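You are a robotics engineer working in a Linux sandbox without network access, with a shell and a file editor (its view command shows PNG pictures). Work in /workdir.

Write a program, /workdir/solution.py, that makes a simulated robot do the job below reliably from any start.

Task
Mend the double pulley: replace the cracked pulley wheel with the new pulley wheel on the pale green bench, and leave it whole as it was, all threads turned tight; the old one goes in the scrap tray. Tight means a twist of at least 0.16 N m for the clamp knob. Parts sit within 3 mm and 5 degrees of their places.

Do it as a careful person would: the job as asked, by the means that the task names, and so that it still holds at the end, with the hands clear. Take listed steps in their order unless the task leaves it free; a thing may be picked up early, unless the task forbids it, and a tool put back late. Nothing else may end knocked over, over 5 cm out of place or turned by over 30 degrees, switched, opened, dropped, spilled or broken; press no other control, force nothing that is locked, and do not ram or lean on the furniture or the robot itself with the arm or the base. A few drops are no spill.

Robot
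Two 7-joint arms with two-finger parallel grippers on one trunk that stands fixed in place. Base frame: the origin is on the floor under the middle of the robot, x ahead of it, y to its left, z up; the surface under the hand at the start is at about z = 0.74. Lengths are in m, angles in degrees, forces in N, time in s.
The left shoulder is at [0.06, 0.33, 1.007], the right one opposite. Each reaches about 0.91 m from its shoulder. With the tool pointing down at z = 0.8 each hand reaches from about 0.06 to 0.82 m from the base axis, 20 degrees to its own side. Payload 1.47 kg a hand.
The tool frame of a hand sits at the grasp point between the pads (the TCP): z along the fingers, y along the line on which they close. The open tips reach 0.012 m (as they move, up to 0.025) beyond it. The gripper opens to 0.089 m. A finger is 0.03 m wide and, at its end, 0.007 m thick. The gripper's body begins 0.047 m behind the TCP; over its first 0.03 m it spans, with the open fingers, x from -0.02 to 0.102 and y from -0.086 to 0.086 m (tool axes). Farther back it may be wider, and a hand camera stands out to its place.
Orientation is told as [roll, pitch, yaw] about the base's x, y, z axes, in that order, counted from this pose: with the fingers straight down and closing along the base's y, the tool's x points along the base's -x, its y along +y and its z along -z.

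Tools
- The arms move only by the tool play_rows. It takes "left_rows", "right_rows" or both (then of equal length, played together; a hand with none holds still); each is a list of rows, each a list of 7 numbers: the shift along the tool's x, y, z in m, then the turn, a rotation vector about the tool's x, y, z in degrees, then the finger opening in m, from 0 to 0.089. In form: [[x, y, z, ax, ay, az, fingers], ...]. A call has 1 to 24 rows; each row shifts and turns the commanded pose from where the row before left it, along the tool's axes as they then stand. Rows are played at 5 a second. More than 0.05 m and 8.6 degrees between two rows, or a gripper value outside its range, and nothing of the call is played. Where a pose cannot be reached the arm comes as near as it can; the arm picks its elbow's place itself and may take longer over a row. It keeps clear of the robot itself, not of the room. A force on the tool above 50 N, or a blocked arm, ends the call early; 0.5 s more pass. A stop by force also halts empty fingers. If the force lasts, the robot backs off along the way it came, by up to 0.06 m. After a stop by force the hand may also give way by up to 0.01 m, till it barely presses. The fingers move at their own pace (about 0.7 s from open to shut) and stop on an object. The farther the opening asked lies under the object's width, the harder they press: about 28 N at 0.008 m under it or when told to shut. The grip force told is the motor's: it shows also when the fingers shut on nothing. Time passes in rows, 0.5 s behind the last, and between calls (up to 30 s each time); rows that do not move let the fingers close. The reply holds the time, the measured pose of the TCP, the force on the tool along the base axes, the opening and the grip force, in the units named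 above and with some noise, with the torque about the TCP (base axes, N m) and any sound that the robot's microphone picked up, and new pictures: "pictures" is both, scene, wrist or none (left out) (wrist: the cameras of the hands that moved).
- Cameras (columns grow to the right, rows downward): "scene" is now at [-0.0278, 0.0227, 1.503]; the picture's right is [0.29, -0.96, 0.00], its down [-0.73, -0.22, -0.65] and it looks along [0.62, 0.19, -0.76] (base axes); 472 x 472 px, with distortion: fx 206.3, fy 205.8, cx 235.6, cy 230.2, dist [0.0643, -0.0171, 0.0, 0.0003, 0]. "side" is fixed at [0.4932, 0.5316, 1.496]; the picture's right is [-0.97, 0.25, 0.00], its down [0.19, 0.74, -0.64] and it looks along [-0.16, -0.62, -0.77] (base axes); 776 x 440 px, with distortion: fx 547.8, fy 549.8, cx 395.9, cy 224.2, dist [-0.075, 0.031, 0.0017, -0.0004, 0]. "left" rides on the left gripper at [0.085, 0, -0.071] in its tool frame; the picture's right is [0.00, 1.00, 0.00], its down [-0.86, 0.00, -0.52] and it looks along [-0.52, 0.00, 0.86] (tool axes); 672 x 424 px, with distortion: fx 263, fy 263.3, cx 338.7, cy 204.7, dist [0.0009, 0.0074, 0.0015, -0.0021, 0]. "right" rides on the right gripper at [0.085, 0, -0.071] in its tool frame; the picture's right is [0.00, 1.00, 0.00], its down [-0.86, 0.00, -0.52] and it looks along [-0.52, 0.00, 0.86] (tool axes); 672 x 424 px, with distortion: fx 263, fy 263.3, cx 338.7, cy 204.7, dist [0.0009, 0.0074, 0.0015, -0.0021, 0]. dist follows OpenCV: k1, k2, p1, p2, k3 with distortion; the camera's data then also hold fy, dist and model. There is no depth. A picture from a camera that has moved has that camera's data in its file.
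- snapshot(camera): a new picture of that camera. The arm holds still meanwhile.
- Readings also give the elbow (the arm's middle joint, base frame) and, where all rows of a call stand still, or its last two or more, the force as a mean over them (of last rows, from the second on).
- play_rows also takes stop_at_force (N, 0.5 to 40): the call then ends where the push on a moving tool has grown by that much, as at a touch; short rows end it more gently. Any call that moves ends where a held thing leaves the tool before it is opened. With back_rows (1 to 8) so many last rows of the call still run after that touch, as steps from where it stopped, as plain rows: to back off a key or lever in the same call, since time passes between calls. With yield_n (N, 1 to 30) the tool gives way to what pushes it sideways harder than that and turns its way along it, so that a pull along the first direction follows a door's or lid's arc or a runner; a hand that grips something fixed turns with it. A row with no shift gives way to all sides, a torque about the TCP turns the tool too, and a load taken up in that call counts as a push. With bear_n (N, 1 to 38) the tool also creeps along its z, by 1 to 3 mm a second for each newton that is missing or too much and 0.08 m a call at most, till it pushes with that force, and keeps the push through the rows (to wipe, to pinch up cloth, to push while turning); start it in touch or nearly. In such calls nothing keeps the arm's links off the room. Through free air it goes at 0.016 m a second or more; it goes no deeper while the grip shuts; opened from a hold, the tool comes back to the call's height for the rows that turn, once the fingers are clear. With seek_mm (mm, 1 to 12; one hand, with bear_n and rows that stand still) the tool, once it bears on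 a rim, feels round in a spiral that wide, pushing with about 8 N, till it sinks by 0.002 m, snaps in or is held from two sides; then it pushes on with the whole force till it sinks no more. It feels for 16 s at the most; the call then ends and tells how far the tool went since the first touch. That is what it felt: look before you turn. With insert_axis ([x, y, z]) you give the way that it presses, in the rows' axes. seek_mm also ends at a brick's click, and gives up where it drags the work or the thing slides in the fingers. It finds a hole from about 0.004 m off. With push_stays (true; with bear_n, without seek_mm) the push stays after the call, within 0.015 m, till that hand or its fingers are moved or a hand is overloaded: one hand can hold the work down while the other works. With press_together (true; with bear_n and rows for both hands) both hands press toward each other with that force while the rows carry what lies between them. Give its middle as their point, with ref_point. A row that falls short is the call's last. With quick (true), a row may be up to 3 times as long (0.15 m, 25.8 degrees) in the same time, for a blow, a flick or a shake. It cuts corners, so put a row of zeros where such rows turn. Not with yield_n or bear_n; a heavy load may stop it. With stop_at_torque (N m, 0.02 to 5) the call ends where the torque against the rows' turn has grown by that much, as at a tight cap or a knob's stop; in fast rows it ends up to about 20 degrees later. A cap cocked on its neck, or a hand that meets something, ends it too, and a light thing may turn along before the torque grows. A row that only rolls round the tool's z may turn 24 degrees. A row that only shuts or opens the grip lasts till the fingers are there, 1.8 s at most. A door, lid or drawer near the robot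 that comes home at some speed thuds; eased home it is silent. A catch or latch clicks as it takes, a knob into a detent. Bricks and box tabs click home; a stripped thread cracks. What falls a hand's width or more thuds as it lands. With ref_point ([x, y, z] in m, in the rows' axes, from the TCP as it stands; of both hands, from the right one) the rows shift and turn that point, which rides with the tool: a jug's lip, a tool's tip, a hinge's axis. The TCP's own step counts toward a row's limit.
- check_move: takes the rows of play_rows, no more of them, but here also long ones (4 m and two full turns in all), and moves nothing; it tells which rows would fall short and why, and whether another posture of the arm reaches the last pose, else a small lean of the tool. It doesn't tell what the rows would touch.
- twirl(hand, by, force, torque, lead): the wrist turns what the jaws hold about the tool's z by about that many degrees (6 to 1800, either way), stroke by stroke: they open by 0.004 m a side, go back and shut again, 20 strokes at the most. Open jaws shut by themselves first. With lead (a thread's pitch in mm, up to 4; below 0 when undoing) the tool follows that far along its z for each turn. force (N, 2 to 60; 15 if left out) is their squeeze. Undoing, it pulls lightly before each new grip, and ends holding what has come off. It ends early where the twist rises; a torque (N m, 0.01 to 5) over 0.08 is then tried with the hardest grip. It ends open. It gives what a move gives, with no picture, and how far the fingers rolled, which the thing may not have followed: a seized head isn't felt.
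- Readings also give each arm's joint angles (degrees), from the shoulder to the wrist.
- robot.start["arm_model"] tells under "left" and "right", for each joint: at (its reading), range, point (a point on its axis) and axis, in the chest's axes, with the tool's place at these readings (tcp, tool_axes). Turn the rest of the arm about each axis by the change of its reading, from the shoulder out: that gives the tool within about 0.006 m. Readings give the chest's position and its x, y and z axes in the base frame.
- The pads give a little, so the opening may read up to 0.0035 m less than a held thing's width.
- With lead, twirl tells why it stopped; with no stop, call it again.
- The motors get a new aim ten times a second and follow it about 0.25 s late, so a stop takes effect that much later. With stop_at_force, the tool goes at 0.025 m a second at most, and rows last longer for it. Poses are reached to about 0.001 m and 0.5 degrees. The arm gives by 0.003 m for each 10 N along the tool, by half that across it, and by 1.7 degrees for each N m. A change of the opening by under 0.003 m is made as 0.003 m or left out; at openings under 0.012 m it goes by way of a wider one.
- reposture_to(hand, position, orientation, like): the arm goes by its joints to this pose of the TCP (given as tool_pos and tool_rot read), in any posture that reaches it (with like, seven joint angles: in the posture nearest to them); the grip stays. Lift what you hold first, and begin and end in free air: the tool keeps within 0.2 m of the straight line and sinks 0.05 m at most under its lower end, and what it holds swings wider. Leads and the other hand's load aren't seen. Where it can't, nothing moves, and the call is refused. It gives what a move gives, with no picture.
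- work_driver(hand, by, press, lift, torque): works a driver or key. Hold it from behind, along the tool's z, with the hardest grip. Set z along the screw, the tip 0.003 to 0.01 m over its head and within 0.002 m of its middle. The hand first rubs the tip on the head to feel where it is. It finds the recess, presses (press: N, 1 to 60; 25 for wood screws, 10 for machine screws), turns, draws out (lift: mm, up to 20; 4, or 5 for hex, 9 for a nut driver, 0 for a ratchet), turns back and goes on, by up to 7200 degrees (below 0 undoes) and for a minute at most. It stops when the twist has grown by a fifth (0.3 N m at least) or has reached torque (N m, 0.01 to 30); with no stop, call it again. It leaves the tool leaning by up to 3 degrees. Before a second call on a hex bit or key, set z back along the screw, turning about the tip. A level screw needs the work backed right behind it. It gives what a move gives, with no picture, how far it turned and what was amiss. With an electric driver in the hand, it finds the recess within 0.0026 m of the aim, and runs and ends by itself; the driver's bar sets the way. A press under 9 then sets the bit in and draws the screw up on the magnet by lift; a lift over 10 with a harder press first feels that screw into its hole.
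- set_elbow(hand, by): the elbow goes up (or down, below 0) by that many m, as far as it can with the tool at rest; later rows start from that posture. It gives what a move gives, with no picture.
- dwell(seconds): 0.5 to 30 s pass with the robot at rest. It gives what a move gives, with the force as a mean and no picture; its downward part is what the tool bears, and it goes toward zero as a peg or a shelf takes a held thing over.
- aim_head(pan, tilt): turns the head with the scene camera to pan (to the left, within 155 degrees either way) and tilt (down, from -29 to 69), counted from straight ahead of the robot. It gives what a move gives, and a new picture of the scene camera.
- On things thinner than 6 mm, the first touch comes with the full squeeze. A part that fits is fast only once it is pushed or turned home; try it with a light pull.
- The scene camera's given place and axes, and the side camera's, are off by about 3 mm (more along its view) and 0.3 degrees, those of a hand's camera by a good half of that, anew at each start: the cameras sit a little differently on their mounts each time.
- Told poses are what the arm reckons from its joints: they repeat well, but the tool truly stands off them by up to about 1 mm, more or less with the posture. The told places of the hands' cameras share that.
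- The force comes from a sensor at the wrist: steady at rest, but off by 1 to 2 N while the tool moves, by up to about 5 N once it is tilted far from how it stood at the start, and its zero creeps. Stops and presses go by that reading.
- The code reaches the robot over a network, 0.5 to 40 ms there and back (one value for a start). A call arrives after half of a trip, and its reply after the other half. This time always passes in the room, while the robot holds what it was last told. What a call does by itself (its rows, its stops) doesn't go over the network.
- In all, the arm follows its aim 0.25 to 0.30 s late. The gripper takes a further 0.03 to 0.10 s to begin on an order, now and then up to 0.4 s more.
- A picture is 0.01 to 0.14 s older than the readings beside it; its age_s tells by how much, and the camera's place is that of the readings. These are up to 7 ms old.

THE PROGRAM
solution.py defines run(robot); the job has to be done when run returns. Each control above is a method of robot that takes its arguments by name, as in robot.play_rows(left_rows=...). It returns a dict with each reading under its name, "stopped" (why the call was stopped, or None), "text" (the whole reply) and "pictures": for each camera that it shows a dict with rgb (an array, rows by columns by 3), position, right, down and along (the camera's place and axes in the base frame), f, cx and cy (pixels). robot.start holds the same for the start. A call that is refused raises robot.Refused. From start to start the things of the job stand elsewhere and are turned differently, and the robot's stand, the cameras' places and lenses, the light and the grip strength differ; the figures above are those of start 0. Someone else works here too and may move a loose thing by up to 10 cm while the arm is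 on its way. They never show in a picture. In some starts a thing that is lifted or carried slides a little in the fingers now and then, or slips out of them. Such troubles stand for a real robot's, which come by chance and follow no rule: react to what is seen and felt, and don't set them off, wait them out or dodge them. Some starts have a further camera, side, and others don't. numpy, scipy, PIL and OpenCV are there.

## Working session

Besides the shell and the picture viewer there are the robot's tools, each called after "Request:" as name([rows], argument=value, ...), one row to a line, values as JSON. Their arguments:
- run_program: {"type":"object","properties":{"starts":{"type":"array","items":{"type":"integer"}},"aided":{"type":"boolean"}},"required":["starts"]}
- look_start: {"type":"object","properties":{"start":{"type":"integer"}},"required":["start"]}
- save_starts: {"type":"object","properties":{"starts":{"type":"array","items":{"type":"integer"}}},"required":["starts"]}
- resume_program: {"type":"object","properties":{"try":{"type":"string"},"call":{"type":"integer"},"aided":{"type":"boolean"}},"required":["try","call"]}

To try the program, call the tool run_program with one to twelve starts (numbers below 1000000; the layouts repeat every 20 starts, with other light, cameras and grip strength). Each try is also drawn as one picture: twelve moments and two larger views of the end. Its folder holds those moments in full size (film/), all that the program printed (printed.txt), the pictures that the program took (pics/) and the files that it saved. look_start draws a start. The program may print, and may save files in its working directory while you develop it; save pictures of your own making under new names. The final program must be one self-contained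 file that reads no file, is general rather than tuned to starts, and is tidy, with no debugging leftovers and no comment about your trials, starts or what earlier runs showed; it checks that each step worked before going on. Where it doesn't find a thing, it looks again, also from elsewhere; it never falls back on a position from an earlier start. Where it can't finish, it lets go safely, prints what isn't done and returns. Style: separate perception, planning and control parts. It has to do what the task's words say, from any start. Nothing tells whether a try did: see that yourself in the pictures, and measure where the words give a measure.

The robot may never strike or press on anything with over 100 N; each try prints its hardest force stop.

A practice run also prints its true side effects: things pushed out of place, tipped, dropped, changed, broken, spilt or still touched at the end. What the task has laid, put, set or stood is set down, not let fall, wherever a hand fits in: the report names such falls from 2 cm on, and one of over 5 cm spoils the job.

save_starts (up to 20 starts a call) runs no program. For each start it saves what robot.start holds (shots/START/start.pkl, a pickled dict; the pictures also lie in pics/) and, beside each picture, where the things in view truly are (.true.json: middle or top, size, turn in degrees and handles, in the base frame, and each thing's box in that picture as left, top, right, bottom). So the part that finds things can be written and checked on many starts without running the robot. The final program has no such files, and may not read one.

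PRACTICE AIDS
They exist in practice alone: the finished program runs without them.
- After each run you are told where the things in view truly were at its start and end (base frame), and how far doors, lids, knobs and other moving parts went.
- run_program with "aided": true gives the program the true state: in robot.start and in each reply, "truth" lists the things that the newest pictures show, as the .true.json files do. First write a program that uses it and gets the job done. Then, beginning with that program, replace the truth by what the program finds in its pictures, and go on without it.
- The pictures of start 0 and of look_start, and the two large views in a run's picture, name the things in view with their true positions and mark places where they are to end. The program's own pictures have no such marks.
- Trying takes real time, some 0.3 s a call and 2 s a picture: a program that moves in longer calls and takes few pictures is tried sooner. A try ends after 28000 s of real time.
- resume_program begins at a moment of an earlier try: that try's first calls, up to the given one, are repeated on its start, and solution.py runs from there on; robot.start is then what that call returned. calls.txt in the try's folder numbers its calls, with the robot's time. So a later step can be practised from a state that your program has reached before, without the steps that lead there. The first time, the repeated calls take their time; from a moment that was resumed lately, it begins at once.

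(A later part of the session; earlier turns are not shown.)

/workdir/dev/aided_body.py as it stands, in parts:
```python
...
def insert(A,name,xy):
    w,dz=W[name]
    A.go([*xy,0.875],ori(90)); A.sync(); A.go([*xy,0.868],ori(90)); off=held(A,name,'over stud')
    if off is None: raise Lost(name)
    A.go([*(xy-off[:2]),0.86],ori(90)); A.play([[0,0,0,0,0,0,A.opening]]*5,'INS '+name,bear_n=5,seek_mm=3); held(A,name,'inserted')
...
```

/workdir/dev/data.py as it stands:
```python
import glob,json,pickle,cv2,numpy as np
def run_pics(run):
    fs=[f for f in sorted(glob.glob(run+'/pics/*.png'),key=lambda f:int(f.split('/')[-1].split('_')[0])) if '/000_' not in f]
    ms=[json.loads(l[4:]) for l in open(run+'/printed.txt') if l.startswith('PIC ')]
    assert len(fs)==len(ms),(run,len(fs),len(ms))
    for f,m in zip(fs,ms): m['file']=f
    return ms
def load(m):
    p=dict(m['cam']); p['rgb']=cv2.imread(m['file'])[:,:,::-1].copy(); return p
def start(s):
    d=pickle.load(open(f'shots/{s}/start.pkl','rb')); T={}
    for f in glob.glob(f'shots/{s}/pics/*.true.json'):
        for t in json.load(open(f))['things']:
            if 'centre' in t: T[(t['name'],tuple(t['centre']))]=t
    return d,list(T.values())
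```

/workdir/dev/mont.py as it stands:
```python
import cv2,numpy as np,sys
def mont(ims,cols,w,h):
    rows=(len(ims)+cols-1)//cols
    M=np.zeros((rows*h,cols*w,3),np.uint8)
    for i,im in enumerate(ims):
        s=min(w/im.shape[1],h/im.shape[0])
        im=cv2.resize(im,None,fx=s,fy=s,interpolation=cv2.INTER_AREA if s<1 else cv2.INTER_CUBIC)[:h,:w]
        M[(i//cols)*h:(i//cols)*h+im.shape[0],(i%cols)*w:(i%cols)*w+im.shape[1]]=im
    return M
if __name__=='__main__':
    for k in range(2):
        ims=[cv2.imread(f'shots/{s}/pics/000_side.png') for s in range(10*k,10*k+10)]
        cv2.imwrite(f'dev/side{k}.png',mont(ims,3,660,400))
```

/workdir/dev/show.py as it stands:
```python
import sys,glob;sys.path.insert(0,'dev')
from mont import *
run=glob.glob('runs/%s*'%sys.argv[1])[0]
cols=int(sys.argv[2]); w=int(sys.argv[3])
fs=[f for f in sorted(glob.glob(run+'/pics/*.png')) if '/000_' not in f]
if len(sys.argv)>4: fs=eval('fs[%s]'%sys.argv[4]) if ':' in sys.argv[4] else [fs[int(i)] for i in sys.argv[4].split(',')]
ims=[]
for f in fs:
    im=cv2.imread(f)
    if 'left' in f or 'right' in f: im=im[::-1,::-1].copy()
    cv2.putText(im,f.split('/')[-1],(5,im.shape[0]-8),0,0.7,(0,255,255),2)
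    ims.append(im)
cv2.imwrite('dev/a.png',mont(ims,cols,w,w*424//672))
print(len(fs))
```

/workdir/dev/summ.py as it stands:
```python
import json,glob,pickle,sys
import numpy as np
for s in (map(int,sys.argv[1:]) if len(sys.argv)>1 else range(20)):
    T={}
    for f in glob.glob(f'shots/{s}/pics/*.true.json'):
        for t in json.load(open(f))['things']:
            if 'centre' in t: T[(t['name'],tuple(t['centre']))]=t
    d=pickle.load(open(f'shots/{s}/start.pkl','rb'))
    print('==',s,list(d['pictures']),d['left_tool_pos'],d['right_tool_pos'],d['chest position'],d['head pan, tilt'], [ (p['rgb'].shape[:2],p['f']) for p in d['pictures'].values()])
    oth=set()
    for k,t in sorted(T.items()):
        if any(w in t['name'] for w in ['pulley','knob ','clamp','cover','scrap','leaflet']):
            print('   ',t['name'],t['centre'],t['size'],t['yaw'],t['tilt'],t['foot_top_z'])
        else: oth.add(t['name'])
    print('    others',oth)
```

View /workdir/dev/side0.png

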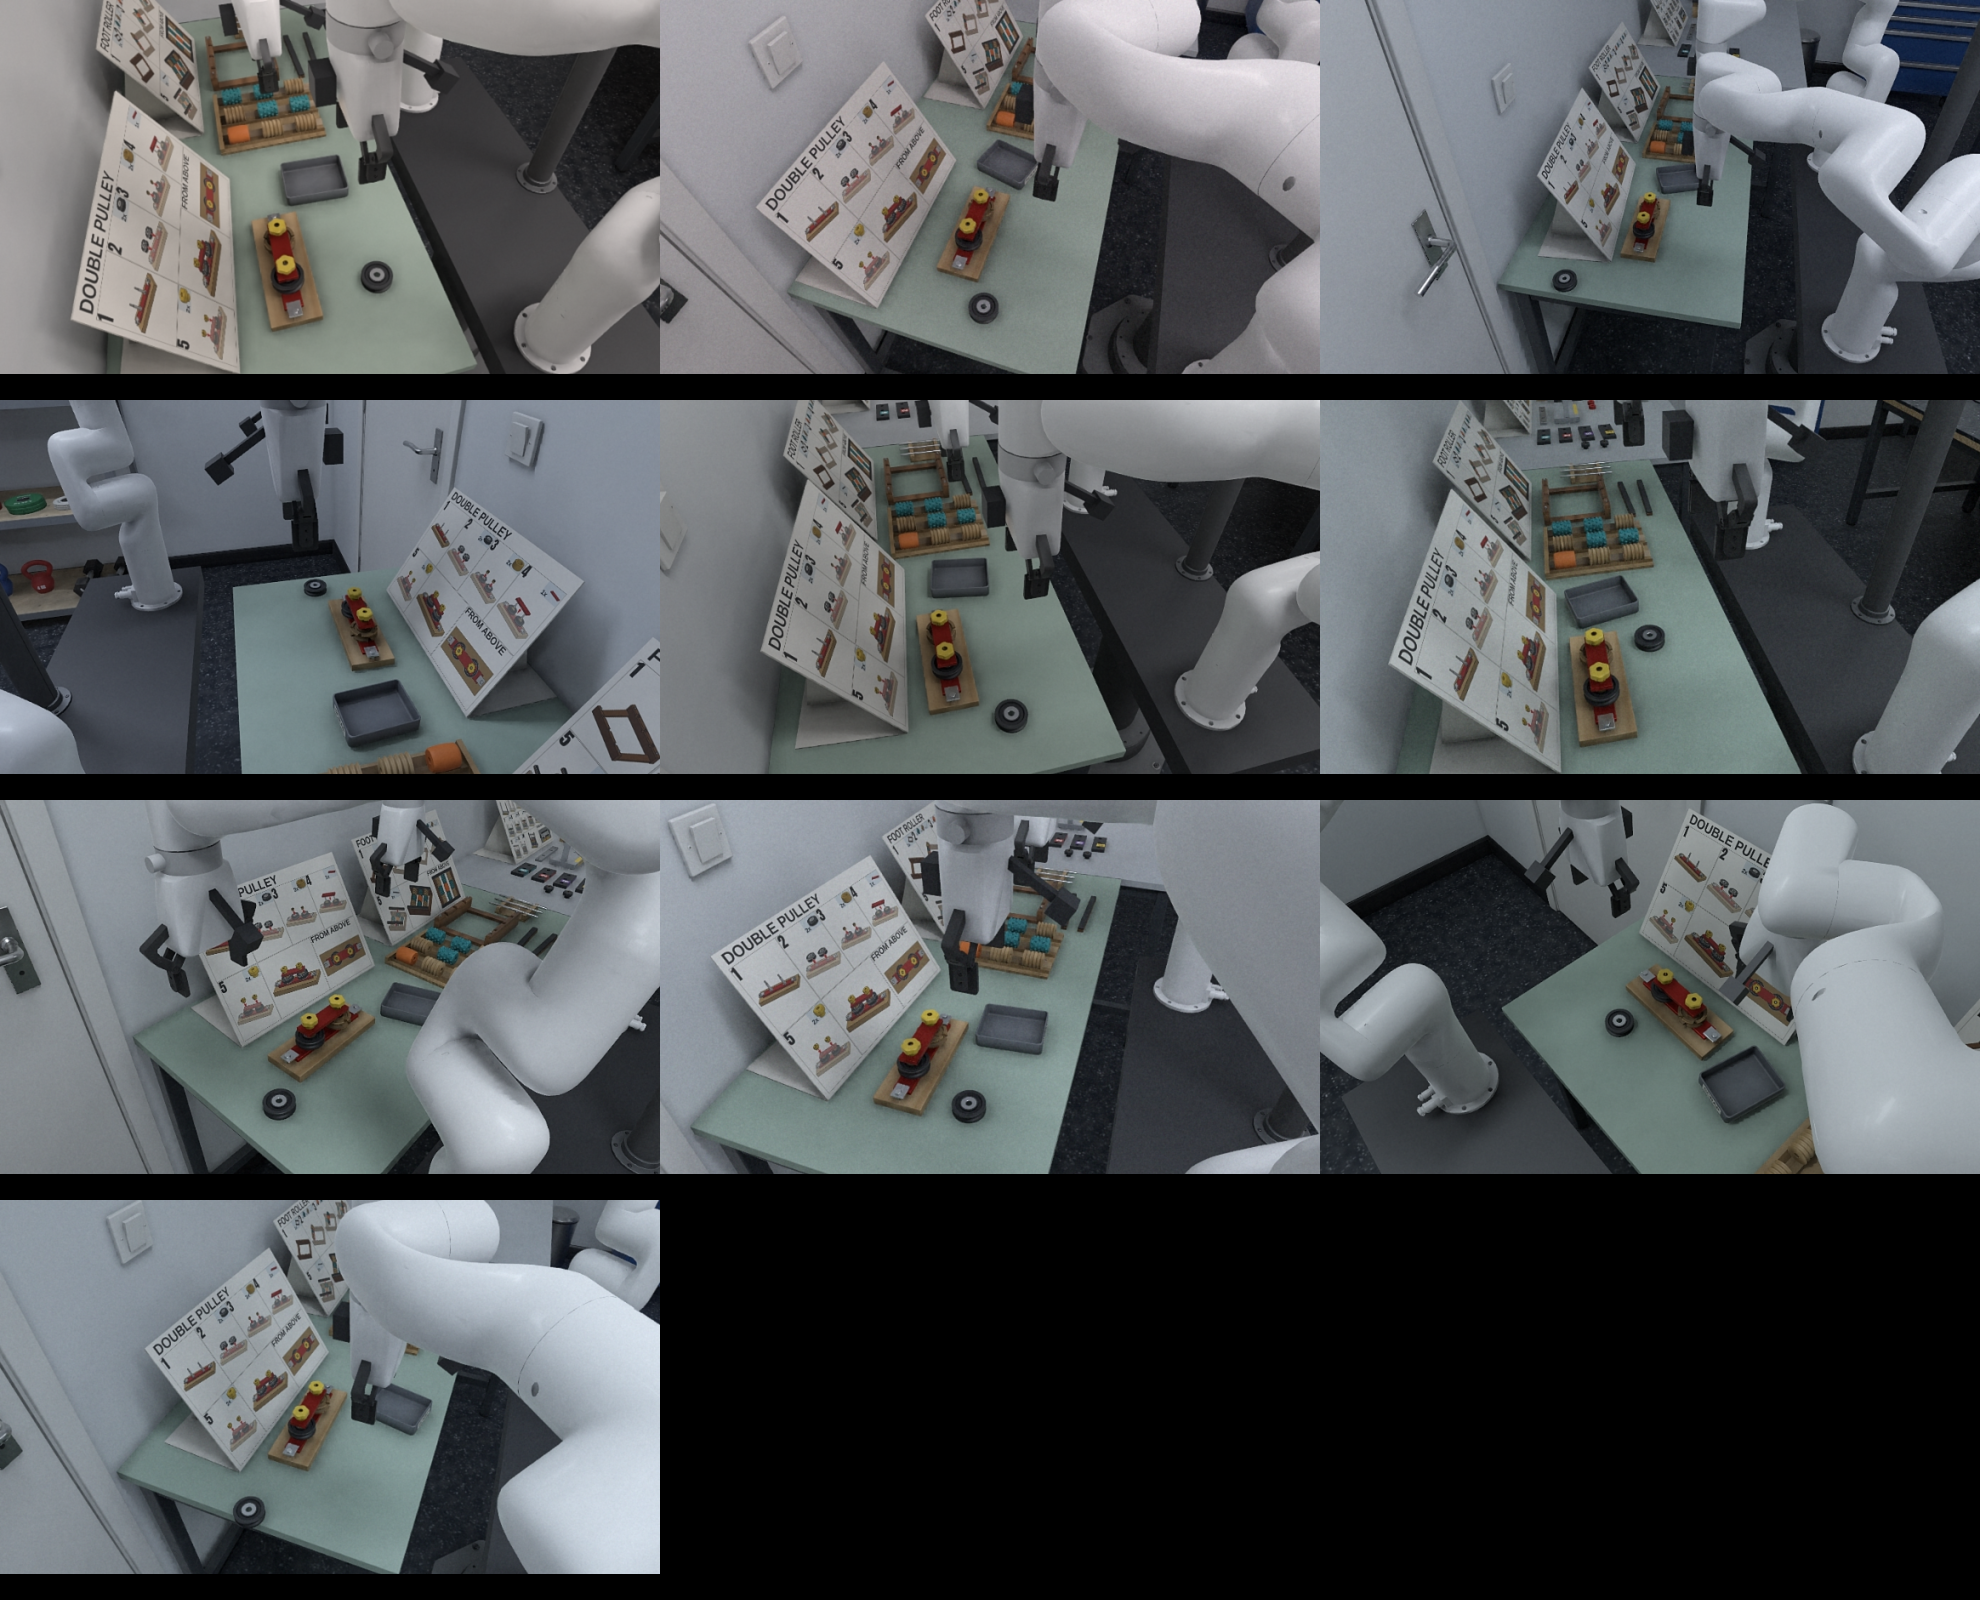

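View /workdir/dev/side1.png

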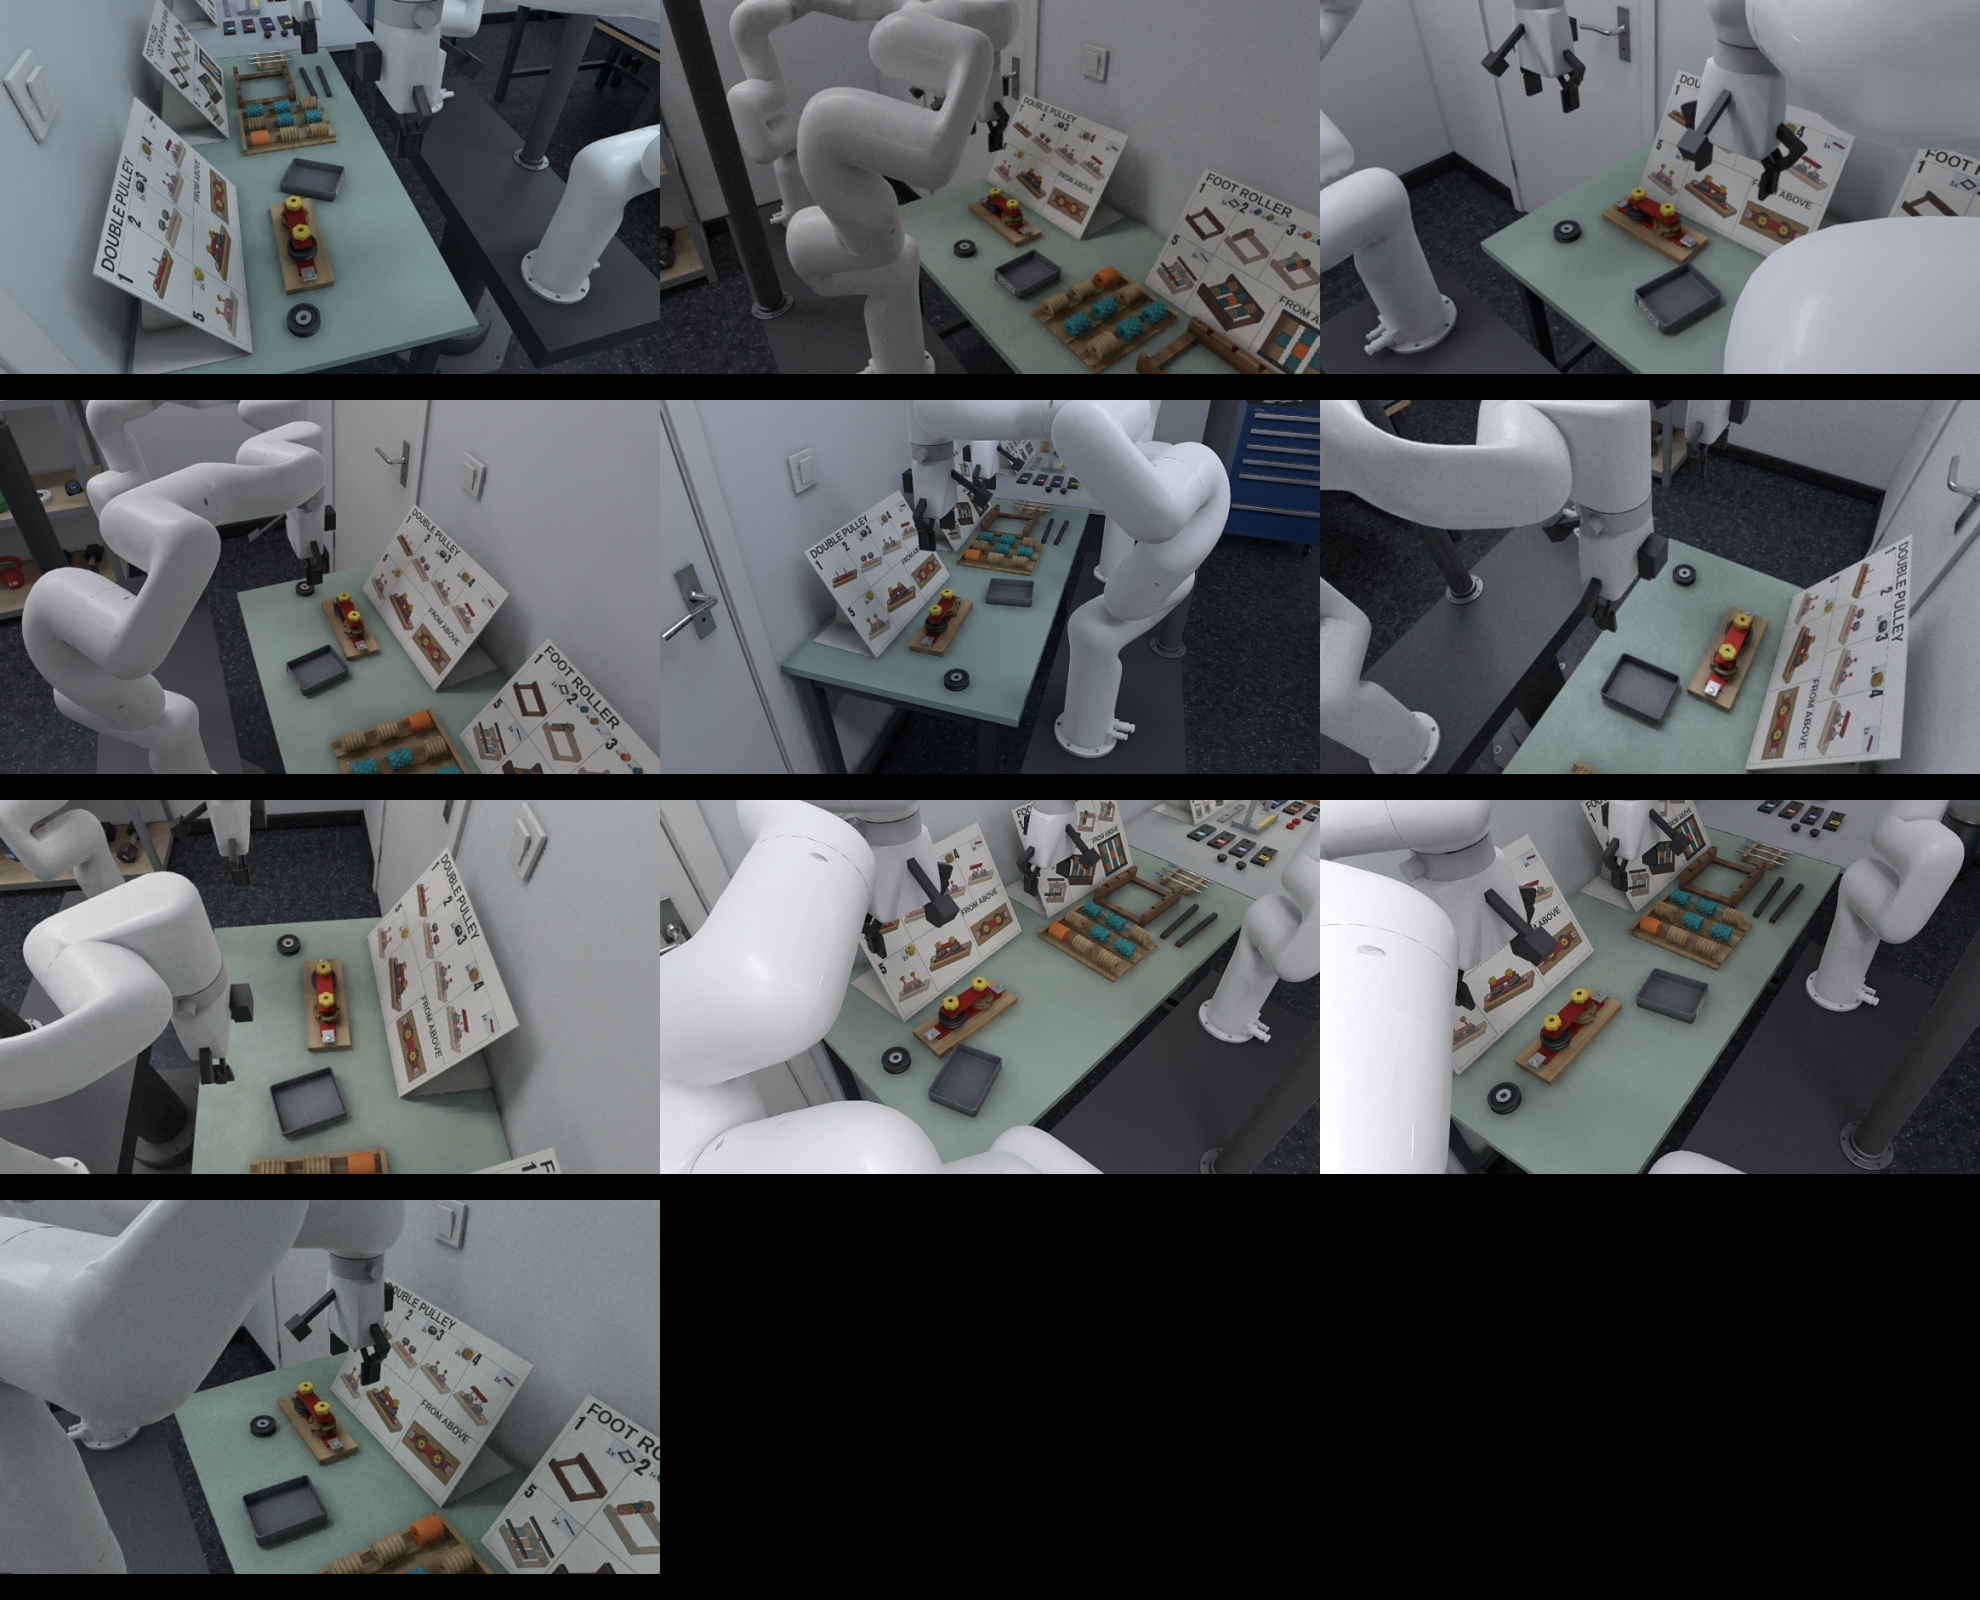

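```bash
cd /workdir && python dev/summ.py 2>/dev/null | head -60; python - <<'E'
import sys; sys.path.insert(0,'dev')
from data import *
ms=run_pics('runs/010_start3')
print([(i,m['tag']) for i,m in enumerate(ms)])
d,T=start(3)
print(d.keys())
for t in T: print(t)
E
```

```text
== 0 ['scene', 'right', 'left', 'side'] [0.3613, 0.1513, 1.1028] [0.4398, -0.1427, 1.0233] [0.0, 0.0, 1.0068] [17.1, 49.4] [((472, 472), 206.3), ((424, 672), 263.0), ((424, 672), 263.0), ((440, 776), 547.8)]
    clamp knob [0.47, 0.04, 0.817] [0.032, 0.028, 0.021] -90.0 0 [0.806, 0.827]
    clamp knob [0.47, 0.12, 0.817] [0.032, 0.028, 0.021] -90.0 0 [0.806, 0.827]
    cover plate [0.47, 0.08, 0.802] [0.116, 0.034, 0.008] -90.0 0 [0.798, 0.806]
    cracked pulley wheel [0.47, 0.04, 0.779] [0.058, 0.058, 0.018] -90.0 0 [0.77, 0.788]
    leaflet [0.657, 0.037, 0.873] [0.42, 0.193, 0.265] -94.0 0 [0.74, 1.005]
    pulley wheel [0.312, 0.143, 0.749] [0.058, 0.058, 0.018] -2.0 0 [0.74, 0.758]
    pulley wheel [0.47, 0.12, 0.779] [0.058, 0.058, 0.018] -90.0 0 [0.77, 0.788]
    scrap tray [0.371, -0.108, 0.755] [0.1, 0.13, 0.03] -93.0 0 [0.74, 0.77]
    others {'knobbly roller', 'smooth roller', 'ribbed roller'}
== 1 ['scene', 'right', 'left', 'side'] [0.4145, 0.2064, 1.081] [0.4559, -0.0802, 1.0347] [-0.0001, 0.0, 1.0069] [4.6, 51.7] [((472, 472), 180.8), ((424, 672), 263.0), ((424, 672), 263.0), ((440, 776), 491.9)]
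    clamp knob [0.57, 0.09, 0.817] [0.032, 0.028, 0.021] -90.0 0 [0.806, 0.827]
    clamp knob [0.57, 0.17, 0.817] [0.032, 0.028, 0.021] -90.0 0 [0.806, 0.827]
    cover plate [0.57, 0.13, 0.802] [0.116, 0.034, 0.008] -90.0 0 [0.798, 0.806]
    cracked pulley wheel [0.57, 0.09, 0.779] [0.058, 0.058, 0.018] -90.0 0 [0.77, 0.788]
    pulley wheel [0.495, 0.296, 0.749] [0.058, 0.058, 0.018] -116.0 0 [0.74, 0.758]
    pulley wheel [0.57, 0.17, 0.779] [0.058, 0.058, 0.018] -90.0 0 [0.77, 0.788]
    scrap tray [0.557, -0.079, 0.755] [0.1, 0.13, 0.03] -106.0 0 [0.74, 0.77]
    others {'knobbly roller', 'smooth roller', 'ribbed roller'}
== 2 ['scene', 'right', 'left', 'side'] [0.4105, 0.2139, 1.0225] [0.4476, -0.1195, 1.0317] [-0.0001, -0.0, 1.007] [13.2, 54.2] [((472, 472), 198.1), ((424, 672), 263.0), ((424, 672), 263.0), ((440, 776), 557.1)]
    clamp knob [0.57, 0.04, 0.817] [0.032, 0.028, 0.021] -90.0 0 [0.806, 0.827]
    clamp knob [0.57, 0.12, 0.817] [0.032, 0.028, 0.021] -90.0 0 [0.806, 0.827]
    cover plate [0.57, 0.08, 0.802] [0.116, 0.034, 0.008] -90.0 0 [0.798, 0.806]
    cracked pulley wheel [0.57, 0.04, 0.779] [0.058, 0.058, 0.018] -90.0 0 [0.77, 0.788]
    leaflet [0.746, 0.015, 0.873] [0.42, 0.193, 0.265] -86.0 0 [0.74, 1.005]
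    pulley wheel [0.57, 0.12, 0.779] [0.058, 0.058, 0.018] -90.0 0 [0.77, 0.788]
    pulley wheel [0.727, 0.301, 0.749] [0.058, 0.058, 0.018] 54.0 0 [0.74, 0.758]
    scrap tray [0.515, -0.141, 0.755] [0.1, 0.13, 0.03] -68.0 0 [0.74, 0.77]
    others {'knobbly roller', 'smooth roller', 'ribbed roller'}
== 3 ['scene', 'right', 'left', 'side'] [0.4212, 0.1925, 1.0859] [0.3749, -0.1129, 1.1036] [0.0001, 0.0001, 1.0071] [-5.5, 67.0] [((472, 472), 186.9), ((424, 672), 263.0), ((424, 672), 263.0), ((440, 776), 493.6)]
    clamp knob [0.52, 0.04, 0.817] [0.032, 0.028, 0.021] -90.0 0 [0.806, 0.827]
    clamp knob [0.52, 0.12, 0.817] [0.032, 0.028, 0.021] -90.0 0 [0.806, 0.827]
    cover plate [0.52, 0.08, 0.802] [0.116, 0.034, 0.008] -90.0 0 [0.798, 0.806]
    cracked pulley wheel [0.52, 0.04, 0.779] [0.058, 0.058, 0.018] -90.0 0 [0.77, 0.788]
    leaflet [0.734, 0.017, 0.873] [0.42, 0.193, 0.265] -89.0 0 [0.74, 1.005]
    pulley wheel [0.457, 0.269, 0.749] [0.058, 0.058, 0.018] -55.0 0 [0.74, 0.758]
    pulley wheel [0.52, 0.12, 0.779] [0.058, 0.058, 0.018] -90.0 0 [0.77, 0.788]
    scrap tray [0.486, -0.154, 0.755] [0.1, 0.13, 0.03] -86.0 0 [0.74, 0.77]
    others {'knobbly roller', 'light switch rocker', 'smooth roller', 'ribbed roller'}
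== 4 ['scene', 'right', 'left', 'side'] [0.3999, 0.2325, 1.0547] [0.4492, -0.1101, 1.0307] [-0.0001, -0.0002, 1.0071] [6.8, 55.3] [((472, 472), 226.0), ((424, 672), 263.0), ((424, 672), 263.0), ((440, 776), 521.6)]
    clamp knob [0.52, 0.09, 0.817] [0.032, 0.028, 0.021] -90.0 0 [0.806, 0.827]
    clamp knob [0.52, 0.17, 0.817] [0.032, 0.028, 0.021] -90.0 0 [0.806, 0.827]
    cover plate [0.52, 0.13, 0.802] [0.116, 0.034, 0.008] -90.0 0 [0.798, 0.806]
    cracked pulley wheel [0.52, 0.09, 0.779] [0.058, 0.058, 0.018] -90.0 0 [0.77, 0.788]
    leaflet [0.688, 0.056, 0.873] [0.42, 0.193, 0.265] -94.0 0 [0.74, 1.005]
    pulley wheel [0.425, 0.281, 0.749] [0.058, 0.058, 0.018] 126.0 0 [0.74, 0.758]
    pulley wheel [0.52, 0.17, 0.779] [0.058, 0.058, 0.018] -90.0 0 [0.77, 0.788]
    scrap tray [0.456, -0.08, 0.755] [0.1, 0.13, 0.03] -99.0 0 [0.74, 0.77]
    others {'knobbly roller', 'smooth roller', 'ribbed roller'}
== 5 ['scene', 'right', 'left', 'side'] [0.3336, 0.206, 1.1179] [0.3768, -0.1044, 1.1184] [0.0001, -0.0001, 1.0071] [5.8, 67.1] [((472, 472), 192.4), ((424, 672), 263.0), ((424, 672), 263.0), ((440, 776), 557.1)]
    clamp knob [0.47, 0.04, 0.817] [0.032, 0.028, 0.021] -90.0 0 [0.806, 0.827]
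    clamp knob [0.47, 0.12, 0.817] [0.032, 0.028, 0.021] -90.0 0 [0.806, 0.827]
    cover plate [0.47, 0.08, 0.802] [0.116, 0.034, 0.008] -90.0 0 [0.798, 0.806]
    cracked pulley wheel [0.47, 0.04, 0.779] [0.058, 0.058, 0.018] -90.0 0 [0.77, 0.788]
    leaflet [0.636, 0.023, 0.873] [0.42, 0.193, 0.265] -92.0 0 [0.74, 1.005]
    pulley wheel [0.366, -0.01, 0.749] [0.058, 0.058, 0.018] 79.0 0 [0.74, 0.758]
    pulley wheel [0.47, 0.12, 0.779] [0.058, 0.058, 0.018] -90.0 0 [0.77, 0.788]
    scrap tray [0.443, -0.13, 0.755] [0.1, 0.13, 0.03] -77.0 0 [0.74, 0.77]
    others {'knobbly roller', 'smooth roller', 'ribbed roller'}
== 6 ['scene', 'right', 'left', 'side'] [0.4592, 0.3654, 1.0352] [0.4561, -0.0768, 1.0257] [0.0001, -0.0001, 1.007] [15.4, 59.2] [((472, 472), 195.5), ((424, 672), 263.0), ((424, 672), 263.0), ((440, 776), 542.4)]
[(0, 'survey'), (1, 'survey'), (2, 'survey'), (3, 'survey'), (4, 'knob90'), (5, 'knob210'), (6, 'knoblow210'), (7, 'knoblow90'), (8, 'knoblow30'), (9, 'held clamp knob free'), (10, 'held clamp knob lifted'), (11, 'held clamp knob carried'), (12, 'held clamp knob lowered'), (13, 'put clamp knob'), (14, 'knob90'), (15, 'knob210'), (16, 'knoblow210'), (17, 'knoblow90'), (18, 'knoblow30'), (19, 'held clamp knob free'), (20, 'held clamp knob lifted'), (21, 'held clamp knob carried'), (22, 'held clamp knob lowered'), (23, 'put clamp knob'), (24, 'over cover plate'), (25, 'near cover plate'), (26, 'at cover plate'), (27, 'held cover plate gripped'), (28, 'held cover plate lifted'), (29, 'held cover plate carried'), (30, 'held cover plate lowered'), (31, 'put cover plate'), (32, 'over brass spacer'), (33, 'near brass spacer'), (34, 'at brass spacer'), (35, 'held brass spacer gripped'), (36, 'held brass spacer lifted'), (37, 'held brass spacer carried'),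 (38, 'held brass spacer lowered'), (39, 'put brass spacer'), (40, 'over cracked pulley wheel'), (41, 'near cracked pulley wheel'), (42, 'at cracked pulley wheel'), (43, 'held cracked pulley wheel gripped'), (44, 'held cracked pulley wheel lifted'), (45, 'tray'), (46, 'held cracked pulley wheel carried'), (47, 'held cracked pulley wheel lowered'), (48, 'put cracked pulley wheel'), (49, 'over pulley wheel'), (50, 'near pulley wheel'), (51, 'at pulley wheel'), (52, 'held pulley wheel gripped'), (53, 'held pulley wheel lifted'), (54, 'held pulley wheel over stud'), (55, 'held pulley wheel inserted'), (56, 'over brass spacer'), (57, 'near brass spacer'), (58, 'at brass spacer'), (59, 'held brass spacer gripped'), (60, 'held brass spacer lifted'), (61, 'held brass spacer over stud'), (62, 'held brass spacer inserted'), (63, 'over cover plate'), (64, 'near cover plate'), (65, 'at cover plate'), (66, 'held cover plate gripped'), (67, 'held cover plate lifted'), (68, 'held cover plate over stud'), (69, 'held cover plate inserted'), (70, 'over clamp knob'), (71, 'near clamp knob'), (72, 'at clamp knob'), (73, 'held clamp knob gripped'), (74, 'held clamp knob lifted'), (75, 'held clamp knob over stud'), (76, 'held clamp knob inserted'), (77, 'done'), (78, 'over clamp knob'), (79, 'near clamp knob'), (80, 'at clamp knob'), (81, 'held clamp knob gripped'), (82, 'held clamp knob lifted'), (83, 'held clamp knob over stud'), (84, 'held clamp knob inserted'), (85, 'done')]
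dict_keys(['stopped', 'text', 't', 'left_tool_pos', 'left_tool_rot', 'left_force', 'left_ft_torque', 'left_grip_width', 'left_grasp_force', 'left_joint angles', 'left_elbow', 'right_tool_pos', 'right_tool_rot', 'right_force', 'right_ft_torque', 'right_grip_width', 'right_grasp_force', 'right_joint angles', 'right_elbow', 'chest position', 'chest axes', 'head pan, tilt', 'pictures', 'arm_model'])
{'name': 'cover plate', 'centre': [0.52, 0.08, 0.802], 'size': [0.116, 0.034, 0.008], 'yaw': -90.0, 'tilt': 0, 'foot_top_z': [0.798, 0.806], 'box': [224, 176, 304, 199]}
{'name': 'pulley wheel', 'centre': [0.52, 0.12, 0.779], 'size': [0.058, 0.058, 0.018], 'yaw': -90.0, 'tilt': 0, 'foot_top_z': [0.77, 0.788], 'box': [275, 162, 312, 196]}
{'name': 'pulley wheel', 'centre': [0.457, 0.269, 0.749], 'size': [0.058, 0.058, 0.018], 'yaw': -55.0, 'tilt': 0, 'foot_top_z': [0.74, 0.758], 'box': [368, 117, 407, 157]}
{'name': 'clamp knob', 'centre': [0.52, 0.12, 0.817], 'size': [0.032, 0.028, 0.021], 'yaw': -90.0, 'tilt': 0, 'foot_top_z': [0.806, 0.827], 'box': [278, 183, 301, 204]}
{'name': 'clamp knob', 'centre': [0.52, 0.04, 0.817], 'size': [0.032, 0.028, 0.021], 'yaw': -90.0, 'tilt': 0, 'foot_top_z': [0.806, 0.827], 'box': [222, 183, 246, 204]}
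{'name': 'cracked pulley wheel', 'centre': [0.52, 0.04, 0.779], 'size': [0.058, 0.058, 0.018], 'yaw': -90.0, 'tilt': 0, 'foot_top_z': [0.77, 0.788], 'box': [223, 162, 262, 199]}
{'name': 'ribbed roller', 'centre': [0.402, -0.275, 0.768], 'size': [0.04, 0.038, 0.046], 'yaw': -90.0, 'tilt': 90, 'foot_top_z': [0.749, 0.787], 'box': [-21, 77, 27, 119]}
{'name': 'scrap tray', 'centre': [0.486, -0.154, 0.755], 'size': [0.1, 0.13, 0.03], 'yaw': -86.0, 'tilt': 0, 'foot_top_z': [0.74, 0.77], 'box': [58, 108, 171, 196]}
{'name': 'ribbed roller', 'centre': [0.48, -0.275, 0.768], 'size': [0.04, 0.038, 0.046], 'yaw': -90.0, 'tilt': 90, 'foot_top_z': [0.749, 0.787], 'box': [0, 134, 58, 172]}
{'name': 'knobbly roller', 'centre': [0.402, -0.345, 0.768], 'size': [0.04, 0.038, 0.046], 'yaw': -90.0, 'tilt': 90, 'foot_top_z': [0.749, 0.787]}
{'name': 'smooth roller', 'centre': [0.558, -0.275, 0.768], 'size': [0.04, 0.038, 0.046], 'yaw': -90.0, 'tilt': 90, 'foot_top_z': [0.749, 0.787], 'box': [36, 181, 81, 214]}
{'name': 'knobbly roller', 'centre': [0.48, -0.345, 0.768], 'size': [0.04, 0.038, 0.046], 'yaw': -90.0, 'tilt': 90, 'foot_top_z': [0.749, 0.787], 'box': [-20, 135, 10, 171]}
{'name': 'light switch rocker', 'centre': [0.833, 0.1, 1.143], 'handles': [[0.834, 0.1, 1.123]], 'moves': 'turns', 'axis': [0.0, -1.0, 0.0], 'pivot': [0.835, 0.1, 1.143], 'now': 7.0, 'shut_open': [-7.0, 7.0]}
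{'name': 'leaflet', 'centre': [0.734, 0.017, 0.873], 'size': [0.42, 0.193, 0.265], 'yaw': -89.0, 'tilt': 0, 'foot_top_z': [0.74, 1.005], 'box': [67, 226, 363, 409]}
{'name': 'ribbed roller', 'centre': [0.558, -0.345, 0.768], 'size': [0.04, 0.038, 0.046], 'yaw': -90.0, 'tilt': 90, 'foot_top_z': [0.749, 0.787], 'box': [-14, 181, 41, 216]}
```

```bash
cd /workdir && python dev/show.py 010_start3 3 660 2,4,7,11,24,32,40,45,49,54,56,61
```

```text
12
```

View /workdir/dev/a.png

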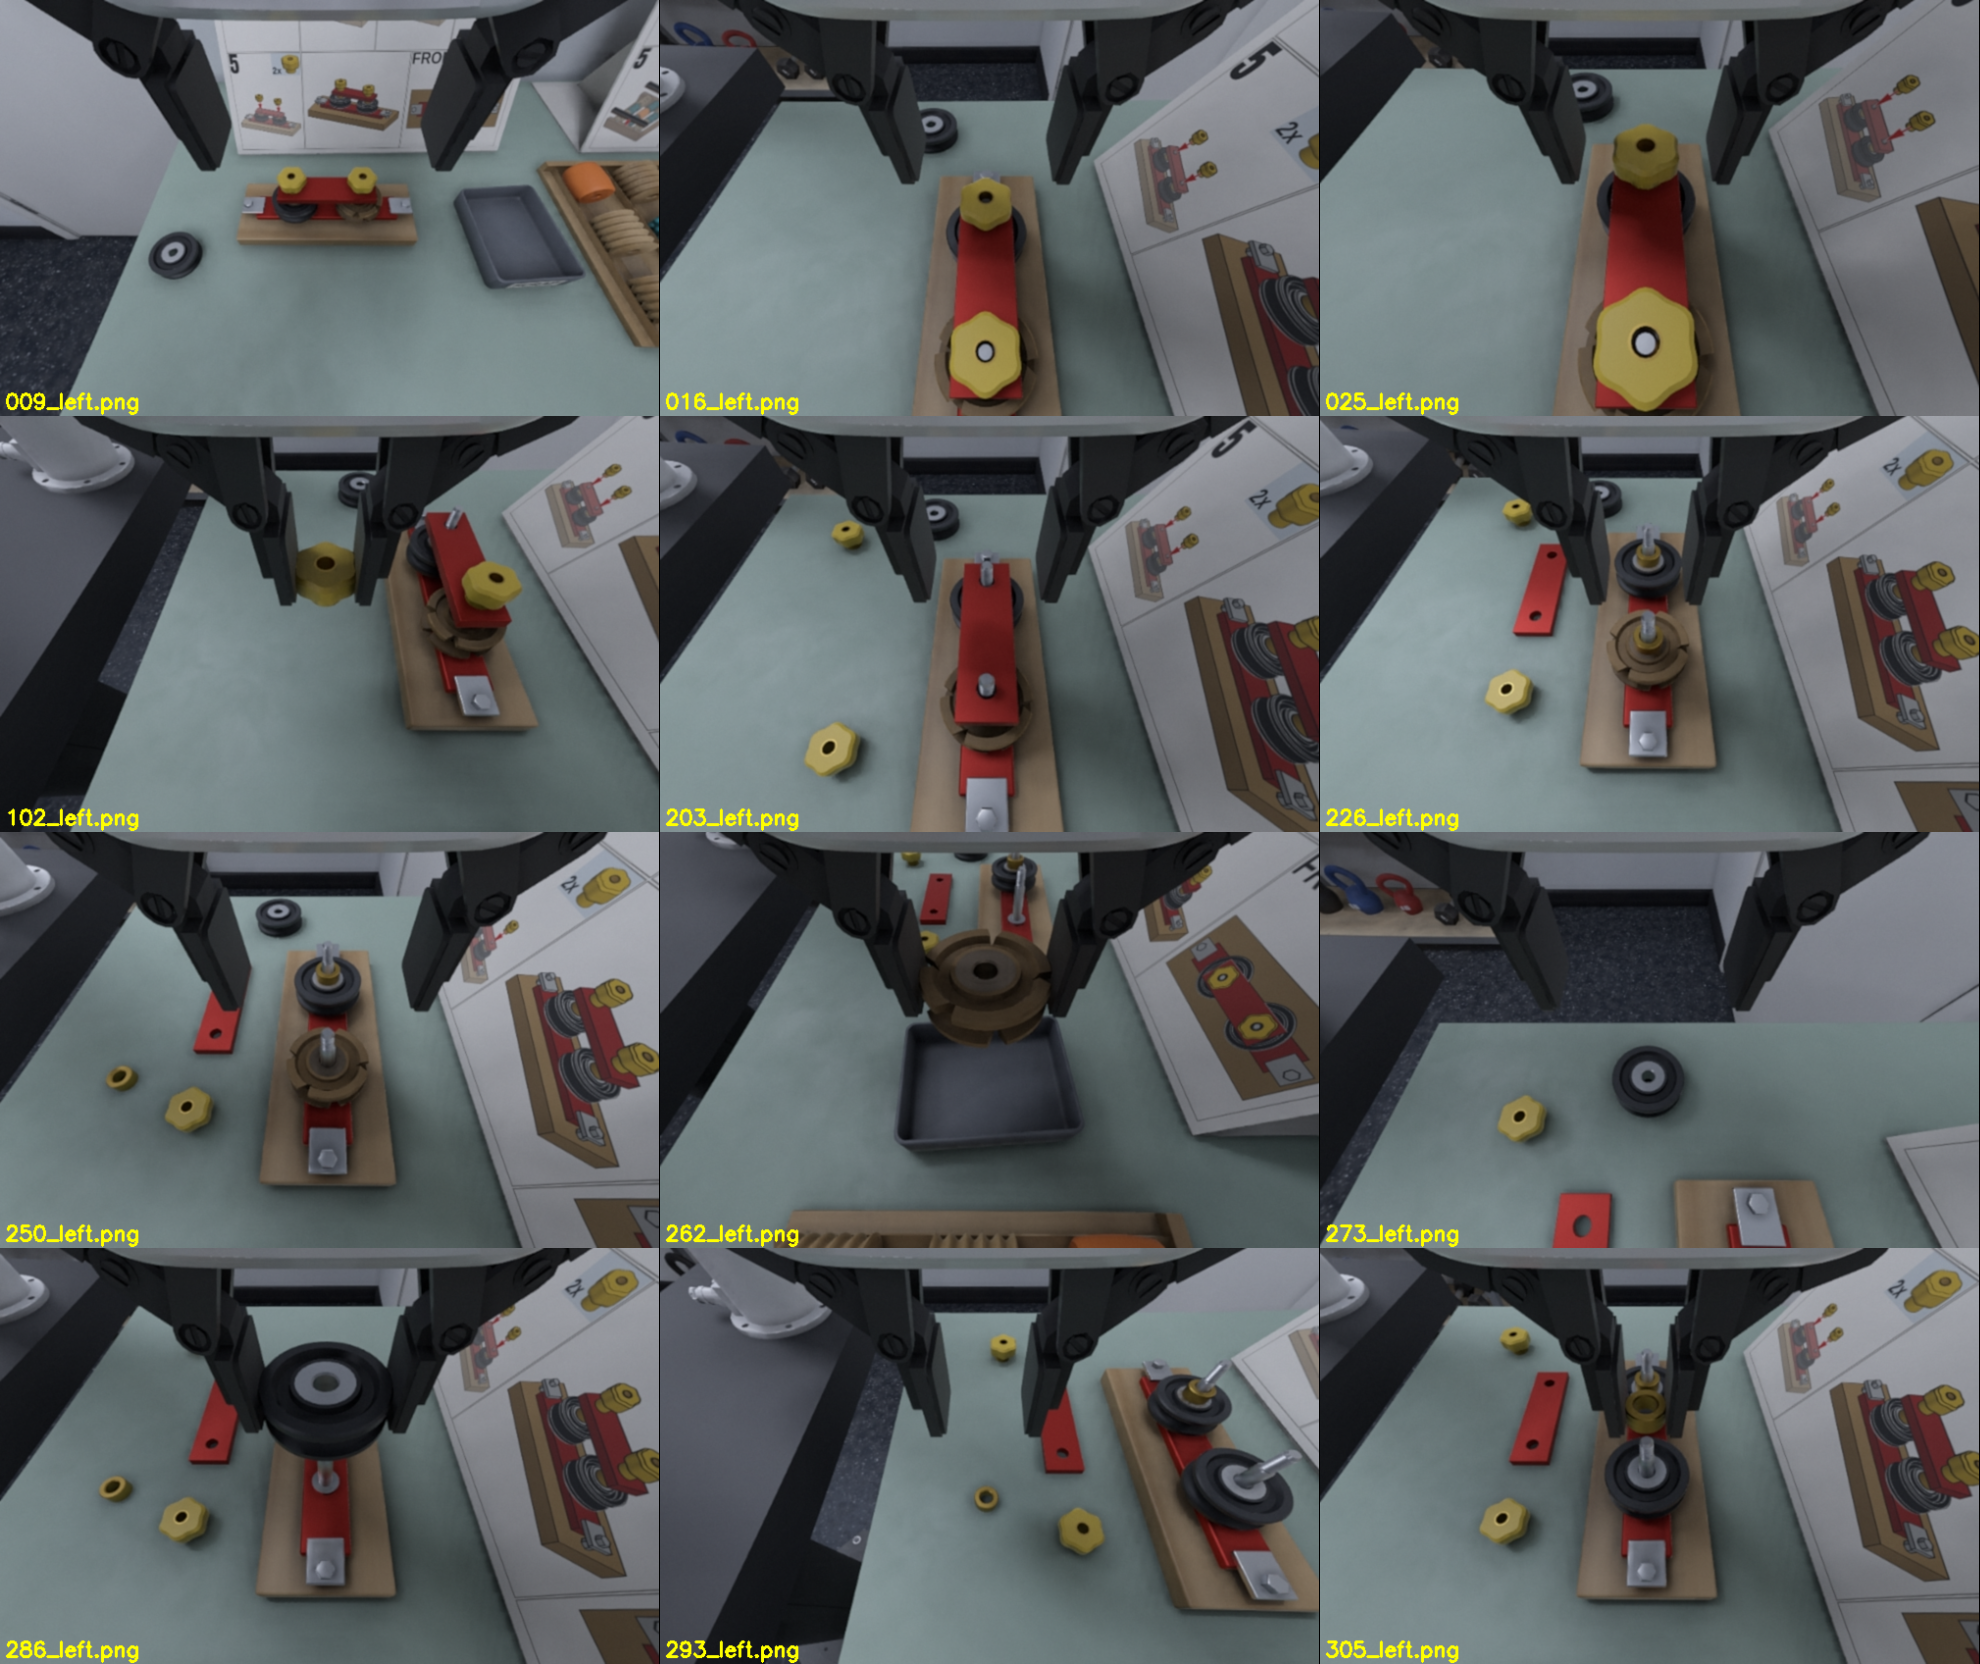

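```bash
cd /workdir && mkdir -p src && cat > dev/rect.py <<'E'
import sys; sys.path.insert(0,'dev')
from data import *; from mont import mont
def project(p,P):
    A=np.array([p['right'],p['down'],p['along']]); q=(P-np.array(p['position']))@A.T
    x=q[...,0]/q[...,2]; y=q[...,1]/q[...,2]; k1,k2,p1,p2,k3=p['dist']; r=x*x+y*y; g=1+r*(k1+r*(k2+r*k3))
    return np.stack([p['f']*(x*g+2*p1*x*y+p2*(r+2*x*x))+p['cx'],p['fy']*(y*g+p1*(r+2*y*y)+2*p2*x*y)+p['cy']],-1)
def top(p,c,half,res):
    g=np.arange(-half,half+res/2,res); X,Y=np.meshgrid(c[0]+g,c[1]-g)
    uv=project(p,np.stack([X,Y,np.full_like(X,c[2])],-1)).astype(np.float32)
    return cv2.remap(p['rgb'],uv[...,0],uv[...,1],cv2.INTER_CUBIC)
if __name__=='__main__':
    ims=[]
    for run in ['010_start2','010_start3','010_start4','010_start5','010_start11']:
        ms=run_pics('runs/'+run)
        for tag,k,name,half in [('knob90',0,'clamp knob',.025),('knoblow30',0,'clamp knob',.025),('near clamp knob',0,'clamp knob',.025),('held clamp knob over stud',0,'clamp knob',.025),('over brass spacer',1,'brass spacer',.02),('near brass spacer',1,'brass spacer',.02),('held brass spacer over stud',0,'brass spacer',.02),('near pulley wheel',0,'pulley wheel',.04),('near cracked pulley wheel',0,'cracked pulley wheel',.04)]:
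            m=[m for m in ms if m['tag']==tag][k]; t=min([t for t in m['truth'] if t['name']==name],key=lambda t:np.linalg.norm(np.array(t['centre'])-m['pos']))
            im=top(load(m),[*t['centre'][:2],t['foot_top_z'][1]],half,half/100)[:,:,::-1].copy(); im=np.clip(im*1.4,0,255).astype(np.uint8)
            cv2.drawMarker(im,(100,100),(0,0,255),cv2.MARKER_CROSS,8)
            for r in range(5,int(half*1000),5): cv2.circle(im,(100+int(round(r/half/10)),100),1,(255,0,0),-1)
            ims.append(im)
    cv2.imwrite('dev/a.png',mont(ims,9,210,210))
E
python dev/rect.py
```

```text
(no output)
```

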